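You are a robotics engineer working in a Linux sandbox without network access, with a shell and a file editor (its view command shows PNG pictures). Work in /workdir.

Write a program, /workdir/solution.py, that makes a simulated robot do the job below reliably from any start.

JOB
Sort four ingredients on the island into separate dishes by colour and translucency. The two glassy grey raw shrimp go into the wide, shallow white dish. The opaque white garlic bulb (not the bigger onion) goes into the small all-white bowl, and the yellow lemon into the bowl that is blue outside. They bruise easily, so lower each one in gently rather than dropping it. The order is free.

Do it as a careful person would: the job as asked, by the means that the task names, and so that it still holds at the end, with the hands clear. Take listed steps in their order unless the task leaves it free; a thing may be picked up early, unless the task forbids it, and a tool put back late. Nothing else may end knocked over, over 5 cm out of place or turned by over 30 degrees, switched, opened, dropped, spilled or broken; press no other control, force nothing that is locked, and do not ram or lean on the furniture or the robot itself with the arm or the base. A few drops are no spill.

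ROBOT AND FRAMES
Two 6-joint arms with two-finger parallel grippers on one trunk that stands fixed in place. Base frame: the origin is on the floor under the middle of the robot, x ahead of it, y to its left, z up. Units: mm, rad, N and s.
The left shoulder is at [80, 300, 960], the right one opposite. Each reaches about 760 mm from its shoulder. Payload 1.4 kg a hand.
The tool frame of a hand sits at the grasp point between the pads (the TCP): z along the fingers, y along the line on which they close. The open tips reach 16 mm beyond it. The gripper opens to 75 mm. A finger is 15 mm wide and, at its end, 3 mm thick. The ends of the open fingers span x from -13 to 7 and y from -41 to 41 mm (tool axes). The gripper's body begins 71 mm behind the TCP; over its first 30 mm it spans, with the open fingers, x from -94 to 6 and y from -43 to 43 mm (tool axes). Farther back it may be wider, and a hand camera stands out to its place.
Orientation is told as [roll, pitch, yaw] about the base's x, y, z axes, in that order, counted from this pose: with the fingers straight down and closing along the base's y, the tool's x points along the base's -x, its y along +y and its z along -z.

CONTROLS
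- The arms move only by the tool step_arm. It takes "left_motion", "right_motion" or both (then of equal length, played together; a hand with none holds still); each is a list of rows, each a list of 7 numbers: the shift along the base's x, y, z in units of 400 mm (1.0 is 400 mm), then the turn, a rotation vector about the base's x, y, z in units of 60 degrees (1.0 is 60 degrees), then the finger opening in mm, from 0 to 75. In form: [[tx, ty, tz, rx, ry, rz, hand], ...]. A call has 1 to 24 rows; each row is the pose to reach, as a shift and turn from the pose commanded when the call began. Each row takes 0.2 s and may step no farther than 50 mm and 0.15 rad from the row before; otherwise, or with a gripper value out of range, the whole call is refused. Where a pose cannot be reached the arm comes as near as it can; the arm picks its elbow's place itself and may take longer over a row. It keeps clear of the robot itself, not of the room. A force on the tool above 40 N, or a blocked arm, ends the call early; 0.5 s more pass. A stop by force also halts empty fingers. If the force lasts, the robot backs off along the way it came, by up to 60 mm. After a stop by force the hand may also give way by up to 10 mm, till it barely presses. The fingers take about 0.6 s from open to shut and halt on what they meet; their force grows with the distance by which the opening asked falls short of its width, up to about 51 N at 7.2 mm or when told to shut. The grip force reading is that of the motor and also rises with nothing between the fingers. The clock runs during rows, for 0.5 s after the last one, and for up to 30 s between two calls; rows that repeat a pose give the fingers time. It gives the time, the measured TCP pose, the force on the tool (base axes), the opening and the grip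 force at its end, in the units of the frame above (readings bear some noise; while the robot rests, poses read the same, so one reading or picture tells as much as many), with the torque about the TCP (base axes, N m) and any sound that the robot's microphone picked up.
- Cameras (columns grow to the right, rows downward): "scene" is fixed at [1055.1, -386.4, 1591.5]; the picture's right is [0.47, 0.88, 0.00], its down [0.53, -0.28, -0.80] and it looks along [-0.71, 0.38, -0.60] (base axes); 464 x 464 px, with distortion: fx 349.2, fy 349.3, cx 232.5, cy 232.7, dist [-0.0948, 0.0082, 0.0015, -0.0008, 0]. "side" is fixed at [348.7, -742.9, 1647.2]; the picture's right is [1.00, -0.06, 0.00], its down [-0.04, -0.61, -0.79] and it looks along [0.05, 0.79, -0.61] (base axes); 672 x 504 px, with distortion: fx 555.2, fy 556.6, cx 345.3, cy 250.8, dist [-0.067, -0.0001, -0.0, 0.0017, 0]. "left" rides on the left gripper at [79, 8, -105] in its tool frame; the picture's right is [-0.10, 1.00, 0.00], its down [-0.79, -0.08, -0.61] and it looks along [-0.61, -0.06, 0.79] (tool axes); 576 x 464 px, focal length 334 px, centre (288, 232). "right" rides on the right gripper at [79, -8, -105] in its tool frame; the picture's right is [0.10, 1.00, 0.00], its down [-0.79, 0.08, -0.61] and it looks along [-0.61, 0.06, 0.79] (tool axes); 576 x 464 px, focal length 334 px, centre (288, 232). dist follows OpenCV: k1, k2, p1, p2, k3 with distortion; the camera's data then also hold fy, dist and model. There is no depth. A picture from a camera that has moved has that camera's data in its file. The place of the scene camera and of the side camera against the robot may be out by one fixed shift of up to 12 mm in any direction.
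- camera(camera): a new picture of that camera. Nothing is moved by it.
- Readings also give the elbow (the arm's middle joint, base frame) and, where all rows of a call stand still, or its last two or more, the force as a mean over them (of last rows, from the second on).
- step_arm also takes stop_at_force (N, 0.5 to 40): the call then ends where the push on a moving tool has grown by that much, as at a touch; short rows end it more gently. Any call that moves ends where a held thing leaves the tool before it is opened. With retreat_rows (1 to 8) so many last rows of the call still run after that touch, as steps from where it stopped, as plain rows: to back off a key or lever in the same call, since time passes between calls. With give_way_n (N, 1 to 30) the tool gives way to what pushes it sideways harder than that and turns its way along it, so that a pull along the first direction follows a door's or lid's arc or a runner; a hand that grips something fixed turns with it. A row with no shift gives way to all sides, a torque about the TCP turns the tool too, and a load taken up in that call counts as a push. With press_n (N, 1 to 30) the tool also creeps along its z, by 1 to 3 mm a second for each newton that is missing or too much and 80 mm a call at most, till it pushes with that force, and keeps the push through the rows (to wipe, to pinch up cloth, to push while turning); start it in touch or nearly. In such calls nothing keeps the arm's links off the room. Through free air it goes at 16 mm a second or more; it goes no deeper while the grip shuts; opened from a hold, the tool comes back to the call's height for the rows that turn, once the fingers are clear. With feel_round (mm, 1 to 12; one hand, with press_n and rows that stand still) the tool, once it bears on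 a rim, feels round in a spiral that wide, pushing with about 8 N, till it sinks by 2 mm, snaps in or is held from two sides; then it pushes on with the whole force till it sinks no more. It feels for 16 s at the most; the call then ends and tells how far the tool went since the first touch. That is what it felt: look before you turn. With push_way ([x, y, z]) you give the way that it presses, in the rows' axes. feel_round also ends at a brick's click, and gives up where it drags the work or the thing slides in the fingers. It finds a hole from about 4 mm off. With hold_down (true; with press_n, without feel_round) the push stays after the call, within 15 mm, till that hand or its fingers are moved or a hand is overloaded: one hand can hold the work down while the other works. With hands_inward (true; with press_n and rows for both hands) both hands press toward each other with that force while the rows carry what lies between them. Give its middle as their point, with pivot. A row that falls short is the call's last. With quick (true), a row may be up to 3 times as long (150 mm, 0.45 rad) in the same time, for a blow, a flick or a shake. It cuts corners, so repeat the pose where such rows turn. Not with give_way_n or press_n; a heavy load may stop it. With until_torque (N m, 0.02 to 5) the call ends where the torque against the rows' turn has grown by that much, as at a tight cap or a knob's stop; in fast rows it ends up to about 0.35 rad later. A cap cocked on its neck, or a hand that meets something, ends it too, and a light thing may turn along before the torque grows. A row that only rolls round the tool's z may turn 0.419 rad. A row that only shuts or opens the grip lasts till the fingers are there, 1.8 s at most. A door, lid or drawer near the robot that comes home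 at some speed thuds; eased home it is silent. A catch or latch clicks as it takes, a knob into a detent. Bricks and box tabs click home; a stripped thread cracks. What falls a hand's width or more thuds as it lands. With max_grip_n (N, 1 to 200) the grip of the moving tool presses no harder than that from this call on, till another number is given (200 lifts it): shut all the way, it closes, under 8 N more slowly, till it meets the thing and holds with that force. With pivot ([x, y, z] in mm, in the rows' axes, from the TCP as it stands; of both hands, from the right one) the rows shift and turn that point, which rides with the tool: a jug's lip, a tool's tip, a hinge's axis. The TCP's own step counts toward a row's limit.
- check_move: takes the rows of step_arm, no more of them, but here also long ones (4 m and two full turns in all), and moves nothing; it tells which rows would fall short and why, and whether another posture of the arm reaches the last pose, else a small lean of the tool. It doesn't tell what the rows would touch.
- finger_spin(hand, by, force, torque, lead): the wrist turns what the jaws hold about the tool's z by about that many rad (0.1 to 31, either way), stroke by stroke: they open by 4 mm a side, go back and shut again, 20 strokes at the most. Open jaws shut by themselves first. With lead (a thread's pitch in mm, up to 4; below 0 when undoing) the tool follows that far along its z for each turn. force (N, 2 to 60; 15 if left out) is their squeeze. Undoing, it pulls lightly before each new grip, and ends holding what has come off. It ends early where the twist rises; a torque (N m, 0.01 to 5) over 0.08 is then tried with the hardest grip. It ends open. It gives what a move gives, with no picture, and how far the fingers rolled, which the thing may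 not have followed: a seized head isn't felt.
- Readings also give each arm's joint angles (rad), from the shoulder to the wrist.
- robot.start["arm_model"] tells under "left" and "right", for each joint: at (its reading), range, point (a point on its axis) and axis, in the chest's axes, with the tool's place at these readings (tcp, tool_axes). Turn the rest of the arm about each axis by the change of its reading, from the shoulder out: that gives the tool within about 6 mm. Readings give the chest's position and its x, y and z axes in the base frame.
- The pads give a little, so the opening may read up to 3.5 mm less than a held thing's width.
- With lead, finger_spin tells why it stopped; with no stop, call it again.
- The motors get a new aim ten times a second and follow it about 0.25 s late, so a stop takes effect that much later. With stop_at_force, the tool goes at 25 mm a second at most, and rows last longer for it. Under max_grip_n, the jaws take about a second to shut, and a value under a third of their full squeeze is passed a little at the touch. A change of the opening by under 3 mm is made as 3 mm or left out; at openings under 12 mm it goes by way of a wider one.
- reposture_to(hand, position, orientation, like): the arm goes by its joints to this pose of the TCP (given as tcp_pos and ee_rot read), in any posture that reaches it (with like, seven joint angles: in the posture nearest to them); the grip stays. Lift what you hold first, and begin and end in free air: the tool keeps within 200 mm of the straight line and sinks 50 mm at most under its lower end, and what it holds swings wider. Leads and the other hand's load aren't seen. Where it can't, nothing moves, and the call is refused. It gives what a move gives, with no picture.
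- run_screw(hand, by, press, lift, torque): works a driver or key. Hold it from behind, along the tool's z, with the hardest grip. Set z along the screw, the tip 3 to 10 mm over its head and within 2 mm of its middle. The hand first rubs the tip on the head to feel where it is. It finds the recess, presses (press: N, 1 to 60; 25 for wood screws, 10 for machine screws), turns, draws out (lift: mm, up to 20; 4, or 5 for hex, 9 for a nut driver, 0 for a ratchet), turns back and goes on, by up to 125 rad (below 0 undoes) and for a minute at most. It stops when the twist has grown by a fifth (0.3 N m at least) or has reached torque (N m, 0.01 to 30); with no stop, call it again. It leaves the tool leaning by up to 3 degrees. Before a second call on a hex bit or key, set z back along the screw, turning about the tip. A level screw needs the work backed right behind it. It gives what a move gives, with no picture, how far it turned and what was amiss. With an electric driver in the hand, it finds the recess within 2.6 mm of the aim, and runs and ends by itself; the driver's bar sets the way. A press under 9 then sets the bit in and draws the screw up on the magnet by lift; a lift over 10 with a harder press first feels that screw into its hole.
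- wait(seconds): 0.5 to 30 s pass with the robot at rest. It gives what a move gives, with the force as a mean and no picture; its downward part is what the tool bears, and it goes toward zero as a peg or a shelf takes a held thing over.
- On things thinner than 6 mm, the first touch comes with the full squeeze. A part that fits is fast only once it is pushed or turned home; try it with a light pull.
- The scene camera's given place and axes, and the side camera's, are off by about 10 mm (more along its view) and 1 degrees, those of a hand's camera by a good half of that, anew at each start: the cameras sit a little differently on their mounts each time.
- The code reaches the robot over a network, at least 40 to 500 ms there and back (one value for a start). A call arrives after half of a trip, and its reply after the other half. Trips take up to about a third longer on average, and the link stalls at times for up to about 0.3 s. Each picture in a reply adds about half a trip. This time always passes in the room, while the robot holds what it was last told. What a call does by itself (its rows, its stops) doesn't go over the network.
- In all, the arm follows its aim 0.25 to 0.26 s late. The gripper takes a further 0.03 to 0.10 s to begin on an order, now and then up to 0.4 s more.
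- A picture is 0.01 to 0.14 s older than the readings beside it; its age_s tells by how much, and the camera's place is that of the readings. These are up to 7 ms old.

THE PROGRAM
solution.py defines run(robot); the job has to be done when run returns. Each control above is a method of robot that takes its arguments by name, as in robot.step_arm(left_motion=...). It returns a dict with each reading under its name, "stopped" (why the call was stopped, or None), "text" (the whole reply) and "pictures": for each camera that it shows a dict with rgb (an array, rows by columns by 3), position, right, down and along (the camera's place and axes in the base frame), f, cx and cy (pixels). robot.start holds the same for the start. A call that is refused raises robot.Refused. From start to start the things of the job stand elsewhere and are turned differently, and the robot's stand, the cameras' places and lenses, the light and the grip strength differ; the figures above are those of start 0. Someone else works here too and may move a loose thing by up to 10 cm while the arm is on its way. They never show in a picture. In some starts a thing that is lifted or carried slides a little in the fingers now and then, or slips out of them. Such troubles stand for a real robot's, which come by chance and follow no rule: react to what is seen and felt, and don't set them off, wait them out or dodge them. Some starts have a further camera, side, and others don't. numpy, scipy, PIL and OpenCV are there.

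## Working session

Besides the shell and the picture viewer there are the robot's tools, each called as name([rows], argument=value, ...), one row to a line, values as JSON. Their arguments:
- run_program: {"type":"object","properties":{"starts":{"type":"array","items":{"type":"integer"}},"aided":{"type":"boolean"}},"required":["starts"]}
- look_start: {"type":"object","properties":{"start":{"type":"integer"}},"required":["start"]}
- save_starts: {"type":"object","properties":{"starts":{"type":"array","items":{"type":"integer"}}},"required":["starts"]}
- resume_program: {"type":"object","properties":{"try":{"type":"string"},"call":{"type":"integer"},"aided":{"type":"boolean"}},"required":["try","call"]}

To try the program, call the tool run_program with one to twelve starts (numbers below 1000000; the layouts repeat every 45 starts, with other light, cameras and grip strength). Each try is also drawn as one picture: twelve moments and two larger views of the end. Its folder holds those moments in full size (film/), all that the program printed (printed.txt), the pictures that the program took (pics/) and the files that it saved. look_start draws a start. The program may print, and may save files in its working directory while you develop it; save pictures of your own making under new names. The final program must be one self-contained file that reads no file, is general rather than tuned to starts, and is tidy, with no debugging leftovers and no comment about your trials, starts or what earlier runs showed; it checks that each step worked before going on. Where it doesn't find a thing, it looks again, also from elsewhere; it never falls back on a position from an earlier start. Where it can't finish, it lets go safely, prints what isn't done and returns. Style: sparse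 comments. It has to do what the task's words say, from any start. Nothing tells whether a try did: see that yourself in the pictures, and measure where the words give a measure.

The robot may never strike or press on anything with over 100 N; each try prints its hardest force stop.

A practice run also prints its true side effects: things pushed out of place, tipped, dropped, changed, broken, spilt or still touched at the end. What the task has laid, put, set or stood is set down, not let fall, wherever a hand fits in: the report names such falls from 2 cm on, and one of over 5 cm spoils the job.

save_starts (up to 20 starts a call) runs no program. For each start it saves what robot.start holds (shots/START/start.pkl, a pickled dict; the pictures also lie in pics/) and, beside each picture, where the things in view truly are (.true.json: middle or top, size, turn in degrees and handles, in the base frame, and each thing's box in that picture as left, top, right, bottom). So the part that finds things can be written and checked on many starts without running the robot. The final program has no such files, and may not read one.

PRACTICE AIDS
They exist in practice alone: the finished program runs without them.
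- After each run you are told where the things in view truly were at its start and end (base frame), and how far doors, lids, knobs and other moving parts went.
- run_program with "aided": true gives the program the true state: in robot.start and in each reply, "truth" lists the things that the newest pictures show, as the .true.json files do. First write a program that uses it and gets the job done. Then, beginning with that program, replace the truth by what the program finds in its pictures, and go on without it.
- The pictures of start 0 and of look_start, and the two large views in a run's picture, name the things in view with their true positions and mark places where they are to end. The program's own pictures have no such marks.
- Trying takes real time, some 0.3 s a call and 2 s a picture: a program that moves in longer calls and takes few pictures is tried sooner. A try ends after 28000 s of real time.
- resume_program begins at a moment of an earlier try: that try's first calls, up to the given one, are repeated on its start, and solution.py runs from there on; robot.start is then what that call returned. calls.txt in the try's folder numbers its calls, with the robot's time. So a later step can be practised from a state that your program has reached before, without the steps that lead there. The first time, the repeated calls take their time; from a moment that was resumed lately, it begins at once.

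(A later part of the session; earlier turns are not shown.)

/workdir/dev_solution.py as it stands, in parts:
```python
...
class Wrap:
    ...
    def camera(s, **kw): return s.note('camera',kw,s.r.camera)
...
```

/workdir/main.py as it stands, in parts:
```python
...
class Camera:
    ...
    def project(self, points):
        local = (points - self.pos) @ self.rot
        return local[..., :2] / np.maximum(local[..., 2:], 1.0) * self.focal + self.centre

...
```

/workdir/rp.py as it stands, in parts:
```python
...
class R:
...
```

```bash
cd /workdir && cat src/p3_arm.py src/p4_plan.py
```

```text
# ---------------------------------------------------------------- the gripper and what it must keep clear of

# Sections of a finger: z, front x, thickness.
FINGER = np.array([[16, -6, 3], [0, -15, 6.5], [-10, -23, 10], [-46, -52, 24], [-48, -75, 24], [-60, -75, 24]], float)


def finger_corners(gap, side, sections=FINGER):
    return np.array([[[x, side * (gap / 2 + y), z] for x, y in ((front, 0), (front, thick), (7, thick), (7, 0))]
                     for z, front, thick in sections])


def box_corners(low, high):
    return np.array([[[low[0], low[1], z], [low[0], high[1], z], [high[0], high[1], z], [high[0], low[1], z]]
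                     for z in (low[2], high[2])], float)


def edge_points(corners, apart):
    """Points along the edges of a solid that is given by its four-cornered sections."""
    starts = np.vstack([corners.reshape(-1, 3), corners[:-1].reshape(-1, 3)])
    ends = np.vstack([np.roll(corners, 1, axis=1).reshape(-1, 3), corners[1:].reshape(-1, 3)])
    return np.vstack([np.linspace(a, b, int(np.linalg.norm(a - b) / apart) + 1, endpoint=False)
                      for a, b in zip(starts, ends)])


def finger_points(gap):
    return np.vstack([edge_points(finger_corners(gap, side), 9.0) for side in (1, -1)])


# The rails, the body, the wrist, the camera's stalk and the camera.
HOUSING = np.vstack([edge_points(box_corners(low, high), 14.0) for low, high in (
    ((-75, -50, -75), (7, 50, -60)), ((-94, -43, -101), (6, 43, -71)), ((-110, -30, -190), (-12, 30, -101)),
    ((6, -18, -135), (70, 18, -105)), ((70, -24, -132), (102, 24, -96)))])


def clear_of_gripper(view, pos, rot):
    parts = [finger_corners(view.gap, side, FINGER[:4]) for side in (1, -1)]
    parts.append(box_corners((-75, -62, -80), (7, 62, -47)))
    hidden = np.any([fill_hull(view, pos + part.reshape(-1, 3) @ rot.T) for part in parts], axis=0)
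    bottom = np.arange(len(hidden))[:, None] > 0.72 * len(hidden)
    return ~grow(hidden | np.maximum.accumulate(hidden & bottom, axis=0), 4)


def signed_distances(outline, size=260):
    solid = np.zeros((size, size), np.uint8)
    cv2.fillPoly(solid, [np.int32(np.rint(outline[:, ::-1]))], 1)
    outside, inside = (cv2.distanceTransform(m, cv2.DIST_L2, cv2.DIST_MASK_PRECISE) for m in (1 - solid, solid))
    return outside - inside


def wall_distances(wall):
    """Distances from a dish by radius and height: as if it were solid below its overhang, and as if it were full."""
    rim = wall[-1] + (4, 1)
    return (signed_distances(np.vstack([wall, rim, (rim[0], 0), (0, 0)])),
            signed_distances(np.vstack([(0, rim[1]), rim, wall[-2:0:-1] + (5, -3), (wall[1, 0] + 6, 0), (0, 0)])))


WALL_DISTANCES = {kind: wall_distances(wall) for kind, wall in WALLS.items()}


def distance_from(obstacle, points):
    if isinstance(obstacle, Vessel):
        tables = WALL_DISTANCES[obstacle.kind]
        cells = tuple(np.clip(cell + 0.5, 0, len(tables[0]) - 1).astype(int)
                      for cell in (np.linalg.norm(points[..., :2] - obstacle.xy, axis=-1), points[..., 2] - COUNTER))
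        return np.maximum(*(table[cells].min(axis=-1) for table in tables))
    offset = points - obstacle.pos
    if obstacle.kind == "jar lid":
        return np.maximum(np.linalg.norm(offset[..., :2], axis=-1) - 25, offset[..., 2] - 12).min(axis=-1)
    shape = SHAPES[obstacle.kind]
    radii = np.max(np.abs(shape.middles) + shape.radii, axis=0) + 3
    return (np.linalg.norm(offset @ obstacle.rot / radii, axis=-1).min(axis=-1) - 1) * radii.min()


def clearance(points, obstacles):
    """The least distance from each set of points to the dishes and things."""
    return np.min([np.full(points.shape[:-2], 200.0), *(distance_from(other, points) for other in obstacles)], axis=0)


def placed_at(pos, rot, points):
    return pos[..., None, :] + points @ inverse(rot)


def headroom(points):
    return points[..., 2].min(axis=-1) - COUNTER


# ---------------------------------------------------------------- the arms

class Setback(Exception):
    """A step did not work and has to be tried anew."""


class Arm:
    """One arm. Poses are the true ones, as far as the atlas has calibrated them."""

    def __init__(self, start, hand, atlas):
        self.hand, self.atlas = hand, atlas
        self.chain = Chain(start["arm_model"][hand], np.array(start["chest position"]))
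        self.read(start)
        self.sent, self.opening, self.held = self.q, 75.0, None
        tcp, rot, _, _ = self.chain.forward(self.q)
        camera = camera_of(start["pictures"][hand])
        self.lens = Camera((camera.pos - tcp) @ rot, rot.T @ camera.rot, camera.focal, camera.centre)
        self.tip_shift = np.zeros(3)

    def read(self, reply):
        rot = Rotation.from_euler("xyz", reply[self.hand + "_ee_rot"]).as_matrix() @ DOWN
        q = np.array(reply[self.hand + "_joint angles"])[JOINTS]
        self.q = self.chain.polish(q, np.array(reply[self.hand + "_tcp_pos"]), rot)
        self.gap = reply[self.hand + "_finger_gap"]

    def view(self, picture):
        camera = camera_of(picture)
        rot = camera.rot @ self.lens.rot.T
        self.q = self.chain.polish(self.q, camera.pos - rot @ self.lens.pos, rot)
        return View(np.asarray(picture["rgb"]), self)

    def calibrate_tips(self, views):
        """Finds where the fingertips are against the camera, whose mount differs."""
        pixels = fingertip_pixels(views, self.lens.project(TIPS))
        if pixels is not None:
            fit = least_squares(lambda shift: (self.lens.project(TIPS + shift) - pixels).ravel(), np.zeros(3))
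            if np.linalg.norm(fit.x) < 25 and np.abs(fit.fun).max() < 3:
                self.tip_shift = fit.x
                return
        self.tip_shift = -self.atlas.errors(self.hand)[MOUNT_SHIFT]

    def forward(self, q):
        errors = self.atlas.errors(self.hand)
        tcp, rot, points, axes = self.chain.bent(q, errors)
        mount = turn(errors[MOUNT_TURN])
        offset = self.lens.pos + errors[MOUNT_SHIFT] + mount @ (self.tip_shift - self.lens.pos)
        return tcp + rot @ offset, rot @ mount, points, axes

    @property
    def pose(self):
        return self.forward(self.q)[:2]

    def pose_in(self, view):
        rot = view.camera.rot @ self.lens.rot.T
        return view.camera.pos + rot @ (self.tip_shift - self.lens.pos), rot

    def sight(self, view):
        return Sight(view, clear_of_gripper(view, *self.pose_in(view)))

    def load_at(self, tcp, rot):
        """The held thing as it stands in the room at that pose of the hand."""
        return Thing(self.held.kind, tcp + rot @ self.held.pos, rot @ self.held.rot)

    def holds_load(self):
        return self.held is not None and self.gap > RECIPES[self.held.kind].widths[0]

    def release_opening(self):
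        return min(75.0, self.gap + (12 if self.held.kind == "shrimp" else 9))

    def bearing(self, pos):
        offset = pos[..., :2] - self.chain.points[0, :2]
        return np.arctan2(offset[..., 1], offset[..., 0])

    def distance(self, pos):
        return np.linalg.norm(pos[:2] - self.chain.points[1, :2])

    def solve(self, pos, rot, spare=0.05):
        """Joint angles for the poses, and which of them are within reach."""
        low, high = self.chain.low + spare, self.chain.high - spare
        q = np.tile([0.0, 0.7, 1.5, 0.6, np.pi / 2, 0.0], (len(pos), 1))
        q[:, 0] = -self.bearing(pos)
        q[:, 5] = np.clip(wrapped(np.arctan2(-rot[:, 0, 1], rot[:, 1, 1]) + q[:, 0]), low[5], high[5])
        busy = np.arange(len(pos))
        for _ in range(25):
            if len(busy) == 0:
                break
            step, error = newton_step(self.forward(q[busy]), pos[busy], rot[busy])
            q[busy] = np.clip(q[busy] + step, low, high)
            busy = busy[error > 0.3]
        return q, ~np.isin(np.arange(len(pos)), busy)

    def leanings(self, pos, rot):
        outward = np.r_[heading(self.bearing(pos) - np.pi / 2), 0]
        return turn(np.radians(np.arange(0, 62, 3))[:, None] * outward) @ rot

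    def strain(self, q):
        """A cost for a nearly straight elbow, with which the arm is unsteady."""
        return np.interp(q[:, 2] - self.chain.low[2], (0, 0.3), (5, 0))

    def first_reached(self, pos, rots):
        q, reached = self.solve(np.broadcast_to(pos, (len(rots), 3)), rots)
        return q[np.argmin(np.where(reached, np.arange(len(q)) + self.strain(q), np.inf))] if reached.any() else None

    def reach(self, pos, rot):
        """Joint angles for the pose, the fingers leaning outward as little as it takes; None if there are none."""
        return self.first_reached(pos, self.leanings(pos, rot))

    def aim(self, point, height, rot):
        """Like reach, for a pose at that height whose picture shows the point well clear of the fingers."""
        rots = self.leanings(point, rot)
        sight, lens = rots @ (-np.sin(0.3), 0, np.cos(0.3)), rots @ self.lens.pos
        distance = (height + lens[:, 2] - point[2]) / np.maximum(-sight[:, 2], 0.2)
        return self.first_reached(at_height((point - sight * distance[:, None] - lens)[:, :2], height), rots)

    def path(self, start, goal, step):
        """Postures between two, no farther apart than the step at the tool."""
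        for count in range(1, 400):
            postures = np.linspace(start, goal, count + 1)
            tcp, rot, _, _ = self.chain.forward(postures)
            if (np.linalg.norm(np.diff(tcp, axis=0), axis=1).max() <= step
                    and angle_between(rot[1:], rot[:-1]).max() <= 0.12):
                break
        return postures[1:]

    def hull(self, q, gap):
        """Points of the hand and of the underside of the arm."""
        tcp, rot, joints, _ = self.forward(q)
        links = np.moveaxis(np.linspace(joints[..., 2, :], joints[..., 3, :], 10), 0, -2) - 40 * UP
        return np.concatenate([placed_at(tcp, rot, np.vstack([finger_points(gap), HOUSING])), links], axis=-2)

    def rows(self, postures):
        tcp, rot, _, _ = self.chain.forward(np.vstack([self.sent, postures]))
        return np.hstack([(tcp[1:] - tcp[0]) / 400, turn_vector(rot[1:] @ rot[0].T) / np.radians(60),
                          np.full((len(postures), 1), self.opening)]).tolist()
# ---------------------------------------------------------------- planning

@dataclass
class Recipe:
    """Where a kind of ingredient goes and how it is gripped."""
    count: int
    vessel: str
    opening: float
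    force: float
    widths: tuple
    standoff: float


RECIPES = {
    "lemon": Recipe(1, "blue bowl", 75.0, 14.0, (44.0, 69.0), 55.0),
    "garlic": Recipe(1, "white bowl", 75.0, 12.0, (34.0, 66.0), 52.0),
    "shrimp": Recipe(2, "dish", 36.0, 7.0, (11.8, 28.0), 32.0),
}
PUSH, SHUT = 70.0, 3.0


@dataclass
class Target:
    """A pose of the hand, the joint angles for it, and those for a short way before it."""
    pos: np.ndarray
    rot: np.ndarray
    q: np.ndarray
    before: np.ndarray
    spot: np.ndarray
    cost: float


def cheapest_first(cost, size):
    """The options of finite cost, in batches."""
    order = np.argsort(cost)[:np.isfinite(cost).sum()]
    return [order[first:first + size] for first in range(0, len(order), size)]


def grip_spots(thing):
    """Spots where the pads may take the thing, the hand's yaw for each, and its cost."""
    if thing.kind == "shrimp":
        index, half, skew = combinations(np.arange(2, 5), (0, np.pi), (-0.2, 0, 0.2))
        spine = SHAPES["shrimp"].middles @ thing.rot.T
        along = spine[index + 1] - spine[index - 1]
        yaws = np.arctan2(along[:, 1], along[:, 0]) + half + skew
        return thing.pos + spine[index], yaws, 2.0 * np.abs(index - 3) + 15 * np.abs(skew)
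    if thing.kind == "lemon":
        half, skew = combinations((0, np.pi), (-0.2, -0.1, 0, 0.1, 0.2))
        return np.tile(thing.pos, (len(half), 1)), thing.yaw + half + skew, 150 * skew ** 2
    return np.tile(thing.pos, (24, 1)), np.arange(24) * np.pi / 12, np.zeros(24)


def way_out(rot):
    """Up and back from a grip, along the faces of the pads."""
    way = UP - rot[..., 2] - rot[..., 1] * rot[..., 2:, 1]
    return way / np.linalg.norm(way, axis=-1, keepdims=True)


def plan_grip(arm, thing, vessel, obstacles, earlier=None):
    recipe, flat = RECIPES[thing.kind], thing.kind == "shrimp"
    spots, yaws, costs = grip_spots(thing)
    index, pitch, tilt, aside = combinations(np.arange(len(yaws)), np.radians(np.arange(-20, 51, 10)),
                                             np.arange(-2, 3) * (0.1 if flat else 0.16),
                                             np.arange(-1, 2) * (6 if flat else 4))
    swivel = np.abs(wrapped(yaws[index] - arm.bearing(thing.pos)))
    best_pitch = 0.2 if flat else 0.4
    cost = (costs[index] + 4 * swivel + 10 * np.abs(pitch - best_pitch) + (90 if flat else 14) * np.abs(tilt)
            + 6 * (aside != 0))
    rot = attitude(yaws[index], pitch, tilt)
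    # For a far bowl the fingers lie nearly level, so the thing has to hang from their tips to get down into it.
    stretch = 0.0 if flat else np.interp(arm.distance(vessel.xy), (620, 700), (0, 1))
    pad = (0, 0, 10) if flat else (-3 + 4 * stretch, 0, 6 * stretch)
    pos = spots[index] - rot @ pad + aside[:, None] * rot[..., 1]
    if thing.kind == "lemon":
        pos += 9 * stretch * at_height(heading(yaws[index]), 0.0)
    fingers = finger_points(recipe.opening)
    sink = placed_at(pos, rot, fingers)[..., 2].min(axis=1) - thing.bottom
    if flat:
        pos[:, 2] -= sink + 1
        cost += 2 * np.maximum(7 - thing.distance(placed_at(pos + 5 * UP, rot, fingers[fingers[:, 2] > 15])), 0)
    else:
        pos[:, 2] += np.maximum(4 - sink, 0)
        cost += np.maximum(4 - sink, 0)
    if earlier is not None:
        cost += 8 * angle_between(rot, earlier.rot)
    for failed in thing.tried:
        cost += 12 * (angle_between(rot, failed) < 0.45)

    lifts = np.linspace(0, recipe.standoff, 4)[:, None, None]
    best = None
    for batch in cheapest_first(np.where(swivel < 2.2, cost, np.inf), 80):
        if best is not None and best.cost < cost[batch[0]]:
            break
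        lifted = clearance(thing.skin() + (lifts * way_out(rot[batch]))[:, :, None], obstacles)
        batch = batch[(clearance(placed_at(pos[batch], rot[batch], fingers), obstacles) > 1)
                      & (lifted.min(axis=0) > np.minimum(lifted[0], 0) - 3)]
        if len(batch) == 0:
            continue
        q, reached = arm.solve(pos[batch], rot[batch])
        before, also = arm.solve(pos[batch] + recipe.standoff * way_out(rot[batch]), rot[batch])
        hull = arm.hull(np.linspace(q, before, 3), recipe.opening)
        room = np.minimum(clearance(hull, obstacles).min(axis=0), 4 * headroom(hull[0, :, -len(HOUSING) - 10:]) / 5)
        total = cost[batch] + 1.2 * np.maximum(16 - room, 0) + arm.strain(q) + arm.strain(before)
        total[~(reached & also & (room > 1))] = np.inf
        i = np.argmin(total)
        if total[i] < (np.inf if best is None else best.cost):
            best = Target(pos[batch[i]], rot[batch[i]], q[i], before[i], spots[index[batch[i]]], total[i])
    return best


def release_spots(arm, vessel):
    """Where in the dish the thing may be set down, and what each place costs."""
    if vessel.kind == "dish":
        offsets = np.stack(combinations(np.arange(-60, 61, 20), np.arange(-60, 61, 20)), axis=1)
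        offsets = offsets[np.linalg.norm(offsets, axis=1) < 65]
        return vessel.xy + offsets, 0.08 * np.linalg.norm(offsets - (-10, 35 * HANDS[arm.hand]), axis=1)
    short = np.arange(-16, 33, 4.0)
    return vessel.xy - short[:, None] * heading(arm.bearing(vessel.xy)), 0.1 * np.abs(short)


def plan_release(arm, vessel, obstacles, grip_pitch):
    """The lowest pose over the dish's floor at which the fingers can open."""
    held, opening = arm.held, arm.release_opening()
    spots, costs = release_spots(arm, vessel)
    swivels, pitches = np.radians([-30, -15, 0, 15, 30]), np.radians(np.arange(0, 76, 8 if vessel.kind == "dish" else 3))
    index, swivel, pitch = combinations(np.arange(len(spots)), swivels, pitches)
    rot = attitude(arm.bearing(vessel.xy) + swivel, pitch)
    pos = at_height(spots[index], COUNTER) - rot @ held.pos
    skin = placed_at(pos, rot, held.skin())
    pos[:, 2] += np.max(vessel.floor(skin) - skin[..., 2], axis=1) + 3
    reached = arm.solve(pos, rot, 0.03)[1]
    height = (pos + rot @ held.pos)[:, 2]
    cost = costs[index] + height - height.min() + 4 * np.abs(swivel) + 5 * np.abs(pitch - grip_pitch)
    kept, extra = combinations(np.flatnonzero(reached), (0, 2, 4, 7, 10, 14, 19, 25, 32))
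    pos, rot, cost = pos[kept] + extra[:, None] * UP, rot[kept], cost[kept] + extra

    neighbours = [other for other in obstacles if other is not vessel]
    best = None
    for batch in cheapest_first(cost, 150):
        if best is not None and best.cost < cost[batch[0]]:
            break
        q, reached = arm.solve(pos[batch], rot[batch], 0.03)
        hull = arm.hull(q, opening)
        above_tips = hull[:, np.r_[finger_points(opening)[:, 2] < 0, np.ones(len(HOUSING) + 10, bool)]]
        room = np.min([clearance(above_tips, obstacles), clearance(hull, obstacles) + 4, headroom(above_tips) - 4,
                       clearance(placed_at(pos[batch], rot[batch], held.skin()), neighbours) - 4], axis=0)
        total = np.where(reached & (room > 2.5), cost[batch] + 2 * np.maximum(6 - room, 0) + arm.strain(q), np.inf)
        for i in np.argsort(total)[:3]:
            if total[i] >= (np.inf if best is None else best.cost):
                break
            at, axes = pos[batch[i]], rot[batch[i]]
            lift = vessel.top + 20 - placed_at(at, axes, held.skin())[:, 2].min()
            before = arm.reach(at + max(lift, 20) * UP - np.r_[6 * heading(arm.bearing(at)), 0], axes)
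            if before is not None:
                best = Target(at, axes, q[i], before, at + axes @ held.pos, total[i])
    return best


def plan_push(arm, thing, obstacles):
    """The start and the end of a stroke of the shut fingers that slides a hemmed-in thing into the open."""
    ways, skin = at_height(heading(np.arange(24) * np.pi / 12), 0.0), thing.skin()
    track = clearance(skin + np.linspace(0, PUSH, 5)[:, None, None, None] * ways[:, None], obstacles)
    free = (track.min(axis=0) > min(track[0, 0], 0) - 3) & (thing.pos[0] + PUSH * ways[:, 0] > min(thing.pos[0], 380))
    index, swivel, pitch, tilt, aside = combinations(np.flatnonzero(free), np.arange(-5, 6) * 0.4,
                                                     (-0.5, 0, 0.35, 0.65), (-0.85, -0.45, 0, 0.45, 0.85), (-8, 0, 8))
    way, rot = ways[index], attitude(arm.bearing(thing.pos) + swivel, pitch, tilt)
    behind = np.max((thing.pos - skin) @ ways.T, axis=0)[index] + 16
    pos = thing.pos - behind[:, None] * way + aside[:, None] * np.cross(UP, way) - 13 * rot[..., 2]
    fingers = finger_points(SHUT)
    tips = placed_at(pos, rot, fingers[fingers[:, 2] > 15])
    pos[:, 2] += max(thing.bottom + 2, thing.pos[2] - 12) - tips[..., 2].min(axis=1)
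    back, stroke = 60 * way_out(rot), (PUSH + 10) * way
    corners = np.array([pos + back, pos, pos + stroke, pos + stroke + back])
    cost = (-np.minimum(track[-1], 40)[index] + 2 * np.abs(swivel) + 8 * np.abs(pitch) + 8 * np.abs(tilt)
            + np.abs(aside) + 6 * (way @ np.r_[heading(arm.bearing(thing.pos)), 0]))

    best = None
    for batch in cheapest_first(cost, 200):
        if best is not None and best[0].cost < cost[batch[0]]:
            break
        batch = batch[clearance(placed_at(pos[batch], rot[batch], fingers), obstacles) > 2]
        batch = batch[arm.solve(pos[batch], rot[batch])[1]]
        hand = placed_at(np.linspace(corners[:-1, batch], corners[1:, batch], 3), rot[batch],
                         np.vstack([fingers, HOUSING]))
        room = np.min([clearance(hand, obstacles).min(axis=(0, 1)), clearance(hand[:, 0], [thing]).min(axis=0) + 4,
                       headroom(hand[0, 1, :, len(fingers):]) - 4], axis=0)
        total = np.where(room > 2, cost[batch] + 2 * np.maximum(8 - room, 0), np.inf)
        for i in np.argsort(total)[:5]:
            if total[i] >= (np.inf if best is None else best[0].cost):
                break
            at, axes = corners[:, batch[i]], rot[batch[i]]
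            q, reached = arm.solve(at, np.tile(axes, (4, 1, 1)))
            if reached.all():
                best = (Target(at[1], axes, q[1], q[0], thing.pos, total[i]),
                        Target(at[2], axes, q[2], q[3], thing.pos + PUSH * way[batch[i]], total[i]))
    return best


def plan_route(arm, goal, obstacles):
    """Postures by way of which the hand and its load get to the goal, no higher than need be."""
    def room(postures):
        points = arm.hull(postures, arm.gap)
        if arm.held is not None:
            points = np.concatenate([points, placed_at(*arm.forward(postures)[:2], arm.held.skin())], axis=1)
        return np.minimum(clearance(points, obstacles), headroom(points))

    ends = np.array([arm.q, goal])
    needed = min(16, room(ends).min() - 1)
    tcps, rots = arm.forward(ends)[:2]
    tried = []
    for height in (0, 990, 1015, 1040, 1070, 1100):
        stops = [arm.reach(at_height(tcp[:2], height), rot) for tcp, rot in zip(tcps, rots) if tcp[2] < height - 5]
        stops = [stop for stop in stops if stop is not None] + [goal]
        least = room(np.vstack([arm.path(a, b, 12.0) for a, b in zip([arm.q] + stops, stops)])).min()
        if least >= needed:
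            return stops
        tried.append((least, stops))
    return max(tried, key=lambda option: option[0])[1]
```

```bash
cd /workdir && cat src/p5_job.py
```

```text
# ---------------------------------------------------------------- the job

# Poses of the left hand from which the counter is searched: x, y, z, yaw, pitch. The right hand mirrors them.
SURVEY = np.array([(280, 320, 1080, 20, 20), (265, 440, 1085, 25, 20), (280, 220, 1080, -5, 20),
                   (290, 120, 1080, -15, 20), (380, 120, 1100, -15, 24), (380, 230, 1100, 0, 22),
                   (380, 340, 1110, 25, 24), (480, 300, 1100, 10, 30), (480, 160, 1100, -15, 30)], float)
# How each further search differs from the first.
SURVEY_CHANGES = ((0, 0, 0, 0, 0), (0, 0, 20, 10, 0), (0, 0, 80, 25, 10), (40, 0, 50, 5, 20), (-40, 0, 50, 15, 0))
# Further looks at one place: the hand's swivel, and how far short of the place it aims.
VANTAGES = ((0.0, 30.0), (0.5, 90.0), (-0.5, -40.0))
PARKED = (260.0, 340.0, 1080.0, 0.0, 22.0)
HOVER, OVERLOOK = 1040.0, 1110.0
MOST_TRIES = 8


class Sorter:
    def __init__(self, robot):
        self.robot, self.atlas = robot, Atlas()
        self.arms = [Arm(robot.start, hand, self.atlas) for hand in HANDS]
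        self.vessels, self.jars, self.loose, self.placed = {}, [], [], []
        self.failures = dict.fromkeys(RECIPES, 0)

    # ---- moving

    def drive(self, routes, step=30.0, **options):
        """Takes each arm through its postures; returns why that ended early, if it did."""
        paths = {}
        for arm, stops in routes.items():
            stops = [arm.sent] + [np.clip(stop, arm.chain.low, arm.chain.high) for stop in stops]
            path = np.vstack([arm.sent] + [arm.path(a, b, step) for a, b in zip(stops, stops[1:])])
            paths[arm] = np.vstack([path[1:-1], path[-2] + np.outer((0.65, 0.9, 1), path[-1] - path[-2])])
        count = max(len(path) for path in paths.values())
        for first in range(0, count, 24):
            rows = np.arange(first, min(first + 24, count))
            parts = {arm: path[np.minimum(rows, len(path) - 1)] for arm, path in paths.items()}
            motions = {arm.hand + "_motion": arm.rows(part) for arm, part in parts.items()}
            try:
                reply = self.robot.step_arm(**motions, **options)
            except self.robot.Refused as refusal:
                return f"a move was refused: {refusal}"
            trouble = reply["stopped"] or next((key for key in reply if "out of reach" in key), None)
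            for arm in self.arms:
                arm.read(reply)
            for arm, part in parts.items():
                arm.sent = arm.q if trouble else part[-1]
                log('  drive', arm.hand[0], len(part), arm.pose[0].round(1), 'miss', (arm.pose[0] - arm.forward(part[-1])[0]).round(1), 'F', reply[arm.hand + '_ft_force'], 'gap', arm.gap, reply[arm.hand + '_grasp_force'], trouble or '')  #DBG
            if trouble:
                return trouble
        return None

    def move(self, arm, stops, step=30.0, **options):
        trouble = self.drive({arm: stops}, step, **options)
        if trouble:
            raise Setback(trouble)
        if arm.held is not None and not arm.holds_load():
            raise Setback(f"the {arm.held.kind} slipped out")

    def travel(self, arm, goal):
        self.move(arm, plan_route(arm, goal, self.obstacles()), 30.0 if arm.held is None else 20.0)

    def creep(self, arm, goal, within):
        """Closes the last millimetres by the readings, since the soft joints stop short or overshoot."""
        for _ in range(5):
            miss = arm.pose[0] - arm.forward(goal)[0]
            if miss[2] > 0 and arm.pose[0][2] - arm.forward(arm.sent)[0][2] > 9:
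                self.move(arm, [(arm.q + arm.sent) / 2])
                break
            if np.linalg.norm(miss[:2]) < within + 0.5 and -2 * within < miss[2] < within:
                break
            self.move(arm, [goal + np.clip(arm.sent - goal + 0.6 * (goal - arm.q), -0.06, 0.06)])
        log('  crept', (arm.pose[0] - arm.forward(goal)[0]).round(1))  #DBG

    def descend(self, arm, target, within=1.2):
        way = np.linalg.norm(arm.forward(target.before)[0] - target.pos)
        self.move(arm, [target.q + (target.before - target.q) * share for share in (0.8, 4 / way)], 6.0)
        self.creep(arm, target.q, within)

    def set_fingers(self, arm, opening, **options):
        arm.opening = opening
        self.move(arm, [arm.sent], **options)

    def open_hand(self, arm, opening):
        arm.held, arm.opening = None, min(opening, 75.0)
        self.drive({arm: [arm.sent]})

    def posture_for(self, arm, x, y, z, yaw, pitch):
        side = HANDS[arm.hand]
        goal = arm.reach(np.array([x, side * y, z]), attitude(side * np.radians(yaw), np.radians(pitch)))
        return arm.q if goal is None else goal

    def rise(self, arm, height):
        """Backs the hand out upward from wherever it is."""
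        tcp, rot = arm.pose
        if tcp[2] < height - 12:
            clear = tcp + 25 * (way_out(rot) if tcp[2] > COUNTER else UP)
            stops = [arm.reach(clear, rot), arm.reach(at_height(clear[:2], height), rot)]
            self.drive({arm: [stop for stop in stops if stop is not None] or [arm.q]}, 20.0)

    def park(self, arm):
        goal = self.posture_for(arm, *PARKED)
        for _ in range(2):
            if np.linalg.norm(arm.pose[0] - arm.forward(goal)[0]) > 30:
                if self.drive({arm: plan_route(arm, goal, self.obstacles())}):
                    self.rise(arm, arm.pose[0][2] + 50)

    def face(self, arm, point, height, pitch, swivel=0.0, short=0.0):
        """Moves to where the camera shows the point; tells whether there is such a pose."""
        bearing = arm.bearing(point)
        # Close to the shoulder the hand has to look down more steeply, from lower.
        for short, height, pitch in np.linspace((short, height, pitch), (-30, min(height, HOVER), -0.1), 5):
            goal = arm.aim(point - np.r_[short * heading(bearing), 0], height, attitude(bearing + swivel, pitch))
            if goal is not None and arm.forward(goal)[0][0] > 170:
                self.travel(arm, goal)
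                return True
        return False

    # ---- looking

    def obstacles(self, skip=None):
        return [*self.vessels.values(), *(t for t in self.jars + self.loose + self.placed if t is not skip)]

    def missing(self, kind):
        return RECIPES[kind].count - sum(thing.kind == kind for thing in self.placed)

    def at_home(self, thing):
        vessel = self.vessels.get(RECIPES[thing.kind].vessel)
        return vessel is not None and vessel.holds(thing)

    def shoot(self, arm):
        view = arm.view(self.robot.camera(camera=arm.hand)["pictures"][arm.hand])
        self.atlas.add(view)
        return view

    def look(self, arm):
        return arm.sight(self.shoot(arm))

    def sweep(self, change):
        """Pictures of the whole counter; the first ones also calibrate the arms."""
        first = not self.atlas.views
        views = {arm: [] for arm in self.arms}
        for pose in SURVEY + change:
            self.drive({arm: [self.posture_for(arm, *pose)] for arm in self.arms})
            for arm in self.arms:
                views[arm].append(self.shoot(arm))
        self.drive({arm: [self.posture_for(arm, *PARKED)] for arm in self.arms})
        if first:
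            self.atlas.relink()
            for arm in self.arms:
                arm.calibrate_tips(views[arm])
        return [arm.sight(view) for arm in self.arms for view in views[arm]]

    def survey(self, change):
        sights = self.sweep(change)
        self.vessels.update(find_vessels(sights))
        vessels = list(self.vessels.values())
        self.jars = [lid for lid in find_things(sights, "jar lid", vessels) if lid.score > 0.72]
        self.loose = []
        for kind in RECIPES:
            if self.missing(kind):
                found = find_things(sights, kind, vessels)
                log(kind, [(t.pos[:2].round().tolist(), round(t.score, 2)) for t in found])  #DBG
                found = [thing for thing in found if self.is_new(thing)]
                for thing in found[:self.missing(kind)]:
                    self.enter(thing)
        log('vessels', {k: (v.xy.round(1).tolist(), round(v.score, 2)) for k, v in self.vessels.items()}, 'jars', [j.pos[:2].round().tolist() for j in self.jars])  #DBG

    def is_new(self, seen, skip=None):
        known = (thing for thing in self.loose + self.placed if thing is not skip)
        return all(np.linalg.norm((seen.pos - thing.pos)[:2]) > (20 if thing.kind == seen.kind else 30)
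                   for thing in known)

    def enter(self, thing):
        (self.placed if self.at_home(thing) else self.loose).append(thing)

    def forget(self, thing):
        self.loose = [other for other in self.loose if other is not thing]

    def spot(self, sight, thing, reach):
        """The thing as the picture shows it, at or near its last place."""
        box = thing.pos[:2] + np.array([[-reach], [reach]])
        found = [seen for seen in find_things([sight], thing.kind, list(self.vessels.values()), box)
                 if seen.score > 0.68 and self.is_new(seen, thing)]
        log('  spot', thing.kind, [((t.pos - thing.pos).round(1).tolist(), round(np.degrees(wrapped(t.yaw - thing.yaw))), int(t.rot[2, 2]), round(t.score, 2)) for t in found])  #DBG
        return max(found, key=lambda seen: seen.score - np.linalg.norm(seen.pos - thing.pos) / 800, default=None)

    def search(self, arm, thing, reach):
        """Looks for the thing from above its last place, and from both sides."""
        self.rise(arm, HOVER)
        for swivel, short in VANTAGES:
            if self.face(arm, thing.pos, OVERLOOK, 0.4, swivel, short):
                seen = self.spot(self.look(arm), thing, reach)
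                if seen is not None:
                    return seen
        return None

    def follow(self, arm, thing):
        """Updates the places of the thing and its neighbours from a new picture."""
        sight = self.look(arm)
        for other in self.loose:
            if other is not thing and np.linalg.norm(other.pos - thing.pos) < 200 and other.kind != thing.kind:
                seen = self.spot(sight, other, 110.0)
                if seen is not None:
                    other.pos, other.rot = seen.pos, seen.rot
        seen = self.spot(sight, thing, 130.0) or self.search(arm, thing, 150.0)
        if seen is None:
            self.forget(thing)
            raise Setback(f"the {thing.kind} is not where it was")
        thing.pos, thing.rot = seen.pos, seen.rot

    def look_past_load(self, arm):
        """A picture with the held thing masked out, and whether that has slid down in the fingers."""
        sight = self.look(arm)
        tcp, rot = arm.pose_in(sight)
        down = rot[:, 1] * rot[2, 1] - UP
        slide = measure_slide(sight, arm.load_at(tcp, rot), down)
        log('  slide', slide)  #DBG
        if slide > 4:
            log('NOTE slide', arm.held.kind, slide)  #DBG
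            arm.held.pos = arm.held.pos + (slide - 2) * down @ rot
        sight.free = sight.free & ~grow(fill_hull(sight, arm.load_at(tcp, rot).skin()), 12)
        return sight, slide > 4

    def locate_vessel(self, arm, vessel):
        """Finds the dish anew with the load in hand; returns how far it is from its last place."""
        others = [other for other in self.vessels.values() if other is not vessel]
        for (swivel, short), height in zip(((0.0, 1.6 * (vessel.radius - 72)), *VANTAGES), (75, 130, 130, 130)):
            if not self.face(arm, at_height(vessel.xy, vessel.top), vessel.top + height, 0.5, swivel, short):
                continue
            sight, _ = self.look_past_load(arm)
            for rim in find_rims([sight], vessel.kind, vessel.xy + np.array([[-130.0], [130.0]]), 0.4):
                if all(rim.apart_from(other) for other in others):
                    shift = rim.xy - vessel.xy
                    log('  rim', shift.round(1), round(rim.score, 2))  #DBG
                    for thing in self.placed:
                        if vessel.holds(thing):
                            thing.pos = thing.pos + np.r_[shift, 0]
                    vessel.xy = rim.xy
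                    return np.linalg.norm(shift)
            log('NOTE rim not found', swivel, height)  #DBG
        raise Setback("a dish is not where it was")

    # ---- handling

    def vessel_for(self, thing):
        return self.vessels[RECIPES[thing.kind].vessel]

    def grip_for(self, arm, thing, earlier=None):
        grip = plan_grip(arm, thing, self.vessel_for(thing), self.obstacles(thing), earlier)
        log('  grip', grip and (grip.pos.round(1), np.degrees(Rotation.from_matrix(grip.rot @ DOWN).as_euler('xyz')).round(), round(grip.cost, 1)))  #DBG
        return grip

    def handiest(self, thing):
        """The arms, the handier one for the thing first, and whether each reaches its dish."""
        vessel = self.vessel_for(thing)
        beyond = {arm: arm.distance(vessel.xy) - vessel.radius for arm in self.arms}
        arms = sorted(self.arms, key=lambda arm: max(arm.distance(thing.pos) + 50, beyond[arm]))
        return [(arm, beyond[arm] < 670) for arm in arms]

    def find_grip(self, thing):
        grips = ((arm, self.grip_for(arm, thing)) for arm, reaches in self.handiest(thing) if reaches)
        return next((option for option in grips if option[1] is not None), None)

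    def find_push(self, thing):
        strokes = ((arm, plan_push(arm, thing, self.obstacles(thing))) for arm, _ in self.handiest(thing))
        return next((option for option in strokes if option[1] is not None), None)

    def close_in(self, arm, thing, grip):
        """Brings the hand to just before the grip, looking anew until the thing lies as planned."""
        goal = arm.aim(thing.pos, HOVER, grip.rot)
        if goal is None:
            self.face(arm, thing.pos, HOVER, 0.4)
        else:
            self.travel(arm, goal)
        for _ in range(6):
            self.follow(arm, thing)
            grip = self.grip_for(arm, thing, grip)
            if grip is None:
                raise Setback(f"there is no room to grip the {thing.kind}")
            (tcp, rot), aim = arm.pose, arm.forward(grip.before)[0]
            if np.linalg.norm(tcp - aim) < 10 and angle_between(rot, grip.rot) < 0.2:
                return grip
            arm.opening = RECIPES[thing.kind].opening
            self.travel(arm, grip.before)
            self.creep(arm, grip.before, 3.5)
        raise Setback(f"the {thing.kind} does not stay in place")

    def pick(self, arm, thing, grip):
        recipe = RECIPES[thing.kind]
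        self.descend(arm, grip)
        self.set_fingers(arm, recipe.widths[0] - 0.8, max_grip_n=recipe.force)
        if not recipe.widths[0] < arm.gap < recipe.widths[1]:
            raise Setback(f"the fingers missed the {thing.kind}")
        tcp, rot = arm.pose
        centring = ((grip.spot - tcp) @ rot[:, 1]) * rot[:, 1]
        arm.held = Thing(thing.kind, (thing.pos - centring - tcp) @ rot, rot.T @ thing.rot)
        self.forget(thing)
        self.move(arm, [grip.before], 8.0)

    def hover_over_vessel(self, arm, grip):
        """Carries the load to above its place in the dish, checking that neither has shifted."""
        vessel = self.vessel_for(arm.held)
        self.locate_vessel(arm, vessel)
        confirmed = False
        for _ in range(5):
            release = plan_release(arm, vessel, self.obstacles(), np.arccos(-grip.rot[2, 2]))
            if release is None:
                raise Setback(f"the {RECIPES[arm.held.kind].vessel} is out of reach")
            log('  release', release.pos.round(1), (release.spot - np.r_[vessel.xy, COUNTER]).round(1), np.degrees(Rotation.from_matrix(release.rot @ DOWN).as_euler('xyz')).round(), round(release.cost, 1))  #DBG
            self.travel(arm, release.before)
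            self.creep(arm, release.before, 3.5)
            sight, slid = self.look_past_load(arm)
            if not (confirmed or rim_in_place(sight, vessel)):
                log('NOTE rim not in place')  #DBG
                confirmed = self.locate_vessel(arm, vessel) < 12
            elif not slid:
                return release
        raise Setback(f"the {arm.held.kind} could not be brought over its dish")

    def set_down(self, arm, target):
        """Lowers the load, lets go and backs off; returns where it was left."""
        try:
            self.descend(arm, target, 2.5 if arm.held.kind == "shrimp" else 1.2)
        except Setback:
            log('NOTE trouble at set-down', (arm.pose[0] - target.pos).round())  #DBG
            if np.linalg.norm(arm.pose[0] - target.pos) > 12:
                raise
        thing = arm.load_at(*arm.pose)
        self.open_hand(arm, arm.release_opening())
        self.drive({arm: [target.before]}, 10.0)
        return thing

    def transfer(self, arm, thing, grip):
        """Takes the thing to its dish, or else back to where it lay; returns where it was left."""
        try:
            grip = self.close_in(arm, thing, grip)
            self.pick(arm, thing, grip)
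        finally:
            thing.tried.append(grip.rot)
        for _ in range(2):
            try:
                return self.set_down(arm, self.hover_over_vessel(arm, grip))
            except Setback as setback:  #DBG
                log('SETBACK carry', setback)  #DBG
                self.drive({arm: [arm.sent]})  #DBG
                if not arm.holds_load():  #DBG
                    raise  #DBG
                self.rise(arm, HOVER)  #DBG
            except Setback:
                self.drive({arm: [arm.sent]})
                if not arm.holds_load():
                    raise
                self.rise(arm, HOVER)
        self.travel(arm, grip.before)
        return self.set_down(arm, grip)

    def push(self, arm, thing, stroke):
        """Slides the thing out of a tight spot; returns where it was left."""
        self.face(arm, stroke[0].spot, HOVER, 0.4)
        self.follow(arm, thing)
        stroke = None if self.find_grip(thing) else plan_push(arm, thing, self.obstacles(thing))
        if stroke is None:
            return None
        start, end = stroke
        log('NOTE push', thing.kind, thing.pos.round(), (end.spot - thing.pos).round(), np.degrees(Rotation.from_matrix(start.rot @ DOWN).as_euler('xyz')).round(), round(start.cost))  #DBG
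        self.set_fingers(arm, SHUT)
        self.travel(arm, start.before)
        self.creep(arm, start.before, 3.0)
        self.descend(arm, start)
        self.move(arm, [end.q + arm.sent - start.q, end.before], 5.0)
        self.forget(thing)
        return Thing(thing.kind, end.spot, thing.rot)

    def let_go(self, arm):
        """Frees the hand after a setback; a thing that it still holds is lowered first."""
        if arm.holds_load():
            tcp, rot = arm.pose
            skin = arm.load_at(tcp, rot).skin()
            drop = min(point[2] - support(point[:2], self.vessels.values()) for point in skin)
            low = arm.reach(tcp - drop * UP, rot)
            self.drive({arm: [arm.q if low is None else low]}, 5.0, stop_at_force=15.0)
        self.open_hand(arm, arm.gap + 15)

    def check(self, arm, left):
        """Looks where the thing has come to rest."""
        left.pos[2] = support(left.pos[:2], self.vessels.values()) + SHAPES[left.kind].rise
        try:
            seen = self.search(arm, left, 220.0)
        except Setback:
            seen = None
        if seen is not None:
            self.enter(seen)
        log('NOTE left unseen' if seen is None else '  left' if self.at_home(seen) else 'NOTE left outside', left.kind, seen and seen.pos.round())  #DBG

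    def attempt(self, step, thing, arm, plan):
        """One try at a step, after which the hand is free and the thing's place is known again."""
        log('==', thing.kind, arm.hand, thing.pos.round())  #DBG
        for other in self.arms:
            if other is not arm:
                self.park(other)
        try:
            left = step(arm, thing, plan)
        except Setback as setback:  #DBG
            log('SETBACK', setback)  #DBG
            left = None if arm.held is None else arm.load_at(*arm.pose)  #DBG
            self.let_go(arm)  #DBG
        except Setback:
            left = None if arm.held is None else arm.load_at(*arm.pose)
            self.let_go(arm)
        self.rise(arm, HOVER)
        arm.opening = 75.0
        if left is not None:
            self.check(arm, left)

    def next_step(self):
        """A step, its thing, the arm and the plan; things are pushed only once none can be gripped."""
        ready = [thing for thing in sorted(self.loose, key=lambda thing: self.failures[thing.kind])
                 if RECIPES[thing.kind].vessel in self.vessels and self.failures[thing.kind] < MOST_TRIES]
        for step, find in ((self.transfer, self.find_grip), (self.push, self.find_push)):
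            for thing in ready:
                if (option := find(thing)) is not None:
                    return step, thing, *option
        if ready: log('NOTE no plan', [(t.kind, t.pos.round()) for t in ready])  #DBG
        return None

    def work(self):
        for arm in self.arms:
            self.rise(arm, 1020.0)
        for change in SURVEY_CHANGES:
            for arm in self.arms:
                self.park(arm)
            self.survey(change)
            while (chosen := self.next_step()) is not None:
                step, thing, arm, plan = chosen
                missing = self.missing(thing.kind)
                self.attempt(step, thing, arm, plan)
                if self.missing(thing.kind) == missing:
                    self.failures[thing.kind] += 1
                    self.loose.sort(key=lambda other: other is thing)
            if not any(self.missing(kind) and self.failures[kind] < MOST_TRIES for kind in RECIPES):
                break
        for arm in self.arms:
            self.park(arm)


def run(robot):
    sorter = Sorter(robot)
    robot.sorter = sorter  #DBG
    sorter.work()
    for kind, recipe in RECIPES.items():
        if sorter.missing(kind):
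            print(f"Not done: {sorter.missing(kind)} {kind} not seen in the {recipe.vessel}.")
```

```bash
cd /workdir && cat t_check.py t_survey.py rp.py dev_solution.py; ls runs | tail -30
```

```text
"""Scores of things in their dishes in every check picture of the runs."""
import sys,re
from rp import *
for d in sys.argv[1:]:
    r=R(d); V=r.vessels(); vs=list(V.values()); out=[]
    for line in open(d+'/log.txt'):
        m=re.match(r'\s*(\d+) +[\d.]+ +(?:NOTE )?left (unseen |outside )?(\w+)',line)
        if m and int(m[1]) in r.views and m[2]!='outside ':
            i=int(m[1]); k=m[3]; v=V[M.RECIPES[k].vessel]
            f=M.find_things([r.view(i)],k,vs,v.xy+np.array([[-150],[150]]))
            out.append(k[0]+str([(round(float(t.score),2),bool(v.holds(t))) for t in f]).replace('True','in').replace('False','OUT'))
    print(d[5:],' '.join(out),flush=True)
import sys,time
from rp import *
for d in sys.argv[1:]:
    try: r=R(d)
    except Exception as e: print(d,'ERR',repr(e)[:80]); continue
    S=[r.view(i) for i in sorted(r.views)[:18]]
    V=M.find_vessels(S); vs=list(V.values())
    T={}
    for tr in [r.L['start'].get('truth',[])]+[r.truth[i] for i in sorted(r.truth)[:30]]:
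        for t in tr: T[(t['name'],round(t['centre'][0]/30),round(t['centre'][1]/30))]=np.array(t['centre'][:2])
    out=[]
    for k in ('lemon','garlic','shrimp','jar lid'):
        for t in M.find_things(S,k,vs):
            near=min(T,key=lambda n:np.linalg.norm(T[n]-t.pos[:2]),default=None)
            dist=np.linalg.norm(T[near]-t.pos[:2]) if near else 999
            ok=near and dist<20 and k.split()[0] in near[0]
            out.append(f"{k[0]}{t.score:.2f}"+('' if ok else f"!({t.pos[0]:.0f},{t.pos[1]:.0f})"))
    print(d[5:],len(V),' '.join(out),flush=True)
"""Rebuild the views of a run from its log."""
import sys,pickle,glob,numpy as np,cv2
import main as M
np.set_printoptions(suppress=True,linewidth=200)
class R:
    def __init__(s,name):
        s.dir=sorted(glob.glob('runs/*_start'+str(name)))[-1] if not str(name).startswith('runs') else name
        s.L=L=pickle.load(open(s.dir+'/log.pkl','rb'))
        class Rob: start=L['start']
        s.S=S=M.Sorter(Rob)
        S.atlas.unknowns=L['unknowns'][:38]
        s.arms={a.hand:a for a in S.arms}
        for a in S.arms: a.lens,a.tip_shift=L['tips'][a.hand]
        s.views={}; s.truth={}; s.q={}; k=0
        for i,(n,kw,r) in enumerate(L['calls']):
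            if n=='camera':
                a=s.arms[kw['camera']]
                v=a.view(r['pictures'][a.hand]); v.camera=L['cams'][k][1]; v.matched=L['cams'][k][2]; k+=1
                s.views[i+1]=v
            else:
                for a in S.arms: a.read(r)
            s.q[i+1]={a.hand:a.q for a in S.arms}
            if 'truth' in r: s.truth[i+1]=r['truth']
    def view(s,i):
        v=s.views[i]
        pass
        return s.arms[v.hand].sight(v)
    def vessels(s):
        return M.find_vessels([s.view(i) for i in sorted(s.views)[:18]])
import sys; sys.path.insert(0,'/workdir')
import main, pickle, traceback, numpy as np, time, os, json
np.set_printoptions(suppress=True, linewidth=200)
CFG=json.load(open('/workdir/dev.json'))
class Wrap:
    def __init__(s, robot):
        s.r=robot; s.start=robot.start; s.Refused=robot.Refused; s.calls=[]; s.f=open('log.txt','w'); s.clock=0; s.old=[]
        if CFG.get('resume'):
            L=pickle.load(open('/workdir/runs/'+CFG['resume'][0]+'/log.pkl','rb'))
            s.start=L['start']; s.old=L['calls'][:CFG['resume'][1]]
            s.old[-1]=(*s.old[-1][:2],robot.start); print('resumed:',robot.start.get('stopped'),robot.start.get('right_finger_gap'),robot.start.get('left_finger_gap'))
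        s.rng=np.random.default_rng(int(abs(sum(s.start['pictures']['scene']['position']))*10)+CFG.get('seed',0))
        s.count=None; s.drops=0
    def note(s, name, kw, call):
        if s.old:
            while name=='camera' and s.old[0][0]!=name: s.old.pop(0)
            reply=s.old.pop(0)[2] if s.old[0][0]==name else s.last
            if name=='step_arm': s.last=reply
        else: reply=call(**kw)
        s.clock=reply.get('clock',s.clock)
        s.calls.append((name,kw,dict(reply)))
        if reply.get('stopped') or 'sound' in str(list(reply)): s.log('   TEXT', reply.get('stopped'), [(k,v) for k,v in reply.items() if 'sound' in k or 'hear' in k])
        return reply
    def step_arm(s, **kw):
        """With CFG drop: the test harness opens the hand on the way, to practise the recovery."""
        if 'max_grip_n' in kw:
            s.count=int(s.rng.integers(8,26)) if s.rng.random()<CFG.get('drop',0) and s.drops<3 else None
        elif s.count is not None:
            key=next(k for k in kw if k.endswith('_motion')); rows=kw[key]
            if all(a.held is None for a in s.sorter.arms): s.count=None
            elif s.count<=len(rows):
                shut=rows[0][6]; k=max(s.count,1); s.count=None; s.drops+=1
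                rows=[r[:6]+[r[6] if i<k-1 else 75.0] for i,r in enumerate(rows[:k+2])]
                s.note('step_arm',{key:rows},s.r.step_arm)
                reply=dict(s.note('step_arm',{key:[[0,0,0,0,0,0,shut]]},s.r.step_arm)); reply['stopped']='HARNESS DROP'
                return reply
            else: s.count-=len(rows)
        return s.note('step_arm',kw,s.r.step_arm)
    def camera(s, **kw): return s.note('camera',kw,s.r.camera)
    def log(s,*a):
        print(f'{len(s.calls):3d} {s.clock:5.1f}',*a,file=s.f,flush=True)
        if str(a[0]).startswith(('SETBACK','NOTE')) and not str(a[0]).endswith('carry'): print(len(s.calls),*[str(x)[:70] for x in a])
def run(robot):
    w=Wrap(robot); main.log=w.log
    try: main.run(w)
    except Exception:
        traceback.print_exc(file=sys.stdout)
    cams=[(v.hand,v.camera,v.matched) for v in w.sorter.atlas.views]
    pickle.dump(dict(start=w.start,calls=w.calls,cams=cams,unknowns=w.sorter.atlas.unknowns,tips={a.hand:(a.lens,a.tip_shift) for a in w.sorter.arms}),open('log.pkl','wb'))
015_start68
015_start69
016_start65
017_start65
018_start65
019_start70
019_start71
019_start72
019_start73
019_start74
019_start75
020_start76
020_start77
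020_start78
020_start79
020_start80
020_start81
020_start82
020_start83
020_start84
020_start85
021_start83
022_start83
022_start86
022_start87
022_start88
022_start89
022_start90
022_start91
022_start92
```

```bash
cd /workdir && cat > t_sat.py <<'E'
import sys,re
from rp import *
for d in sys.argv[1:]:
    r=R(d); out=[]
    fr=[];dish=[]
    for i in sorted(r.views):
        v=r.views[i]
        for t in r.truth.get(i,[]):
            if 'garlic' in t['name']:
                p=v.camera.project(np.array(t['centre'],float)); dist=np.linalg.norm(v.camera.pos-t['centre'])
                if dist<450 and 20<p[0]<556 and 20<p[1]<300:
                    k=int(14*334/dist); u,w=np.int32(p)
                    fr.append((v.rgb[max(w-k,0):w+k,max(u-k,0):u+k].max(axis=2)>=250).mean())
        dish.append((v.rgb.max(axis=2)>=250).mean())
    print(d[5:],'garlic sat max %.2f mean %.2f'%(max(fr,default=0),np.mean(fr or [0])),'pic sat max %.3f mean %.3f'%(max(dish),np.mean(dish)),flush=True)
E
python3 t_sat.py runs/019* runs/020* runs/022*
```

```text
019_start70 garlic sat max 0.01 mean 0.00 pic sat max 0.043 mean 0.003
019_start71 garlic sat max 0.00 mean 0.00 pic sat max 0.053 mean 0.012
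019_start72 garlic sat max 0.00 mean 0.00 pic sat max 0.009 mean 0.002
019_start73 garlic sat max 0.00 mean 0.00 pic sat max 0.046 mean 0.007
019_start74 garlic sat max 0.00 mean 0.00 pic sat max 0.006 mean 0.001
019_start75 garlic sat max 0.00 mean 0.00 pic sat max 0.027 mean 0.004
020_start76 garlic sat max 0.00 mean 0.00 pic sat max 0.054 mean 0.011
020_start77 garlic sat max 0.00 mean 0.00 pic sat max 0.074 mean 0.005
020_start78 garlic sat max 0.56 mean 0.05 pic sat max 0.200 mean 0.031
020_start79 garlic sat max 0.00 mean 0.00 pic sat max 0.136 mean 0.011
020_start80 garlic sat max 0.00 mean 0.00 pic sat max 0.009 mean 0.001
020_start81 garlic sat max 0.00 mean 0.00 pic sat max 0.004 mean 0.001
020_start82 garlic sat max 0.26 mean 0.01 pic sat max 0.021 mean 0.007
020_start83 garlic sat max 0.00 mean 0.00 pic sat max 0.018 mean 0.003
020_start84 garlic sat max 0.00 mean 0.00 pic sat max 0.013 mean 0.002
020_start85 garlic sat max 0.00 mean 0.00 pic sat max 0.041 mean 0.006
022_start83 garlic sat max 0.03 mean 0.00 pic sat max 0.026 mean 0.005
022_start86 garlic sat max 0.00 mean 0.00 pic sat max 0.084 mean 0.026
022_start87 garlic sat max 0.00 mean 0.00 pic sat max 0.037 mean 0.009
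022_start88 garlic sat max 0.01 mean 0.00 pic sat max 0.060 mean 0.012
022_start89 garlic sat max 0.01 mean 0.00 pic sat max 0.033 mean 0.003
022_start90 garlic sat max 0.00 mean 0.00 pic sat max 0.077 mean 0.014
022_start91 garlic sat max 0.00 mean 0.00 pic sat max 0.037 mean 0.007
022_start92 garlic sat max 0.00 mean 0.00 pic sat max 0.049 mean 0.014
```

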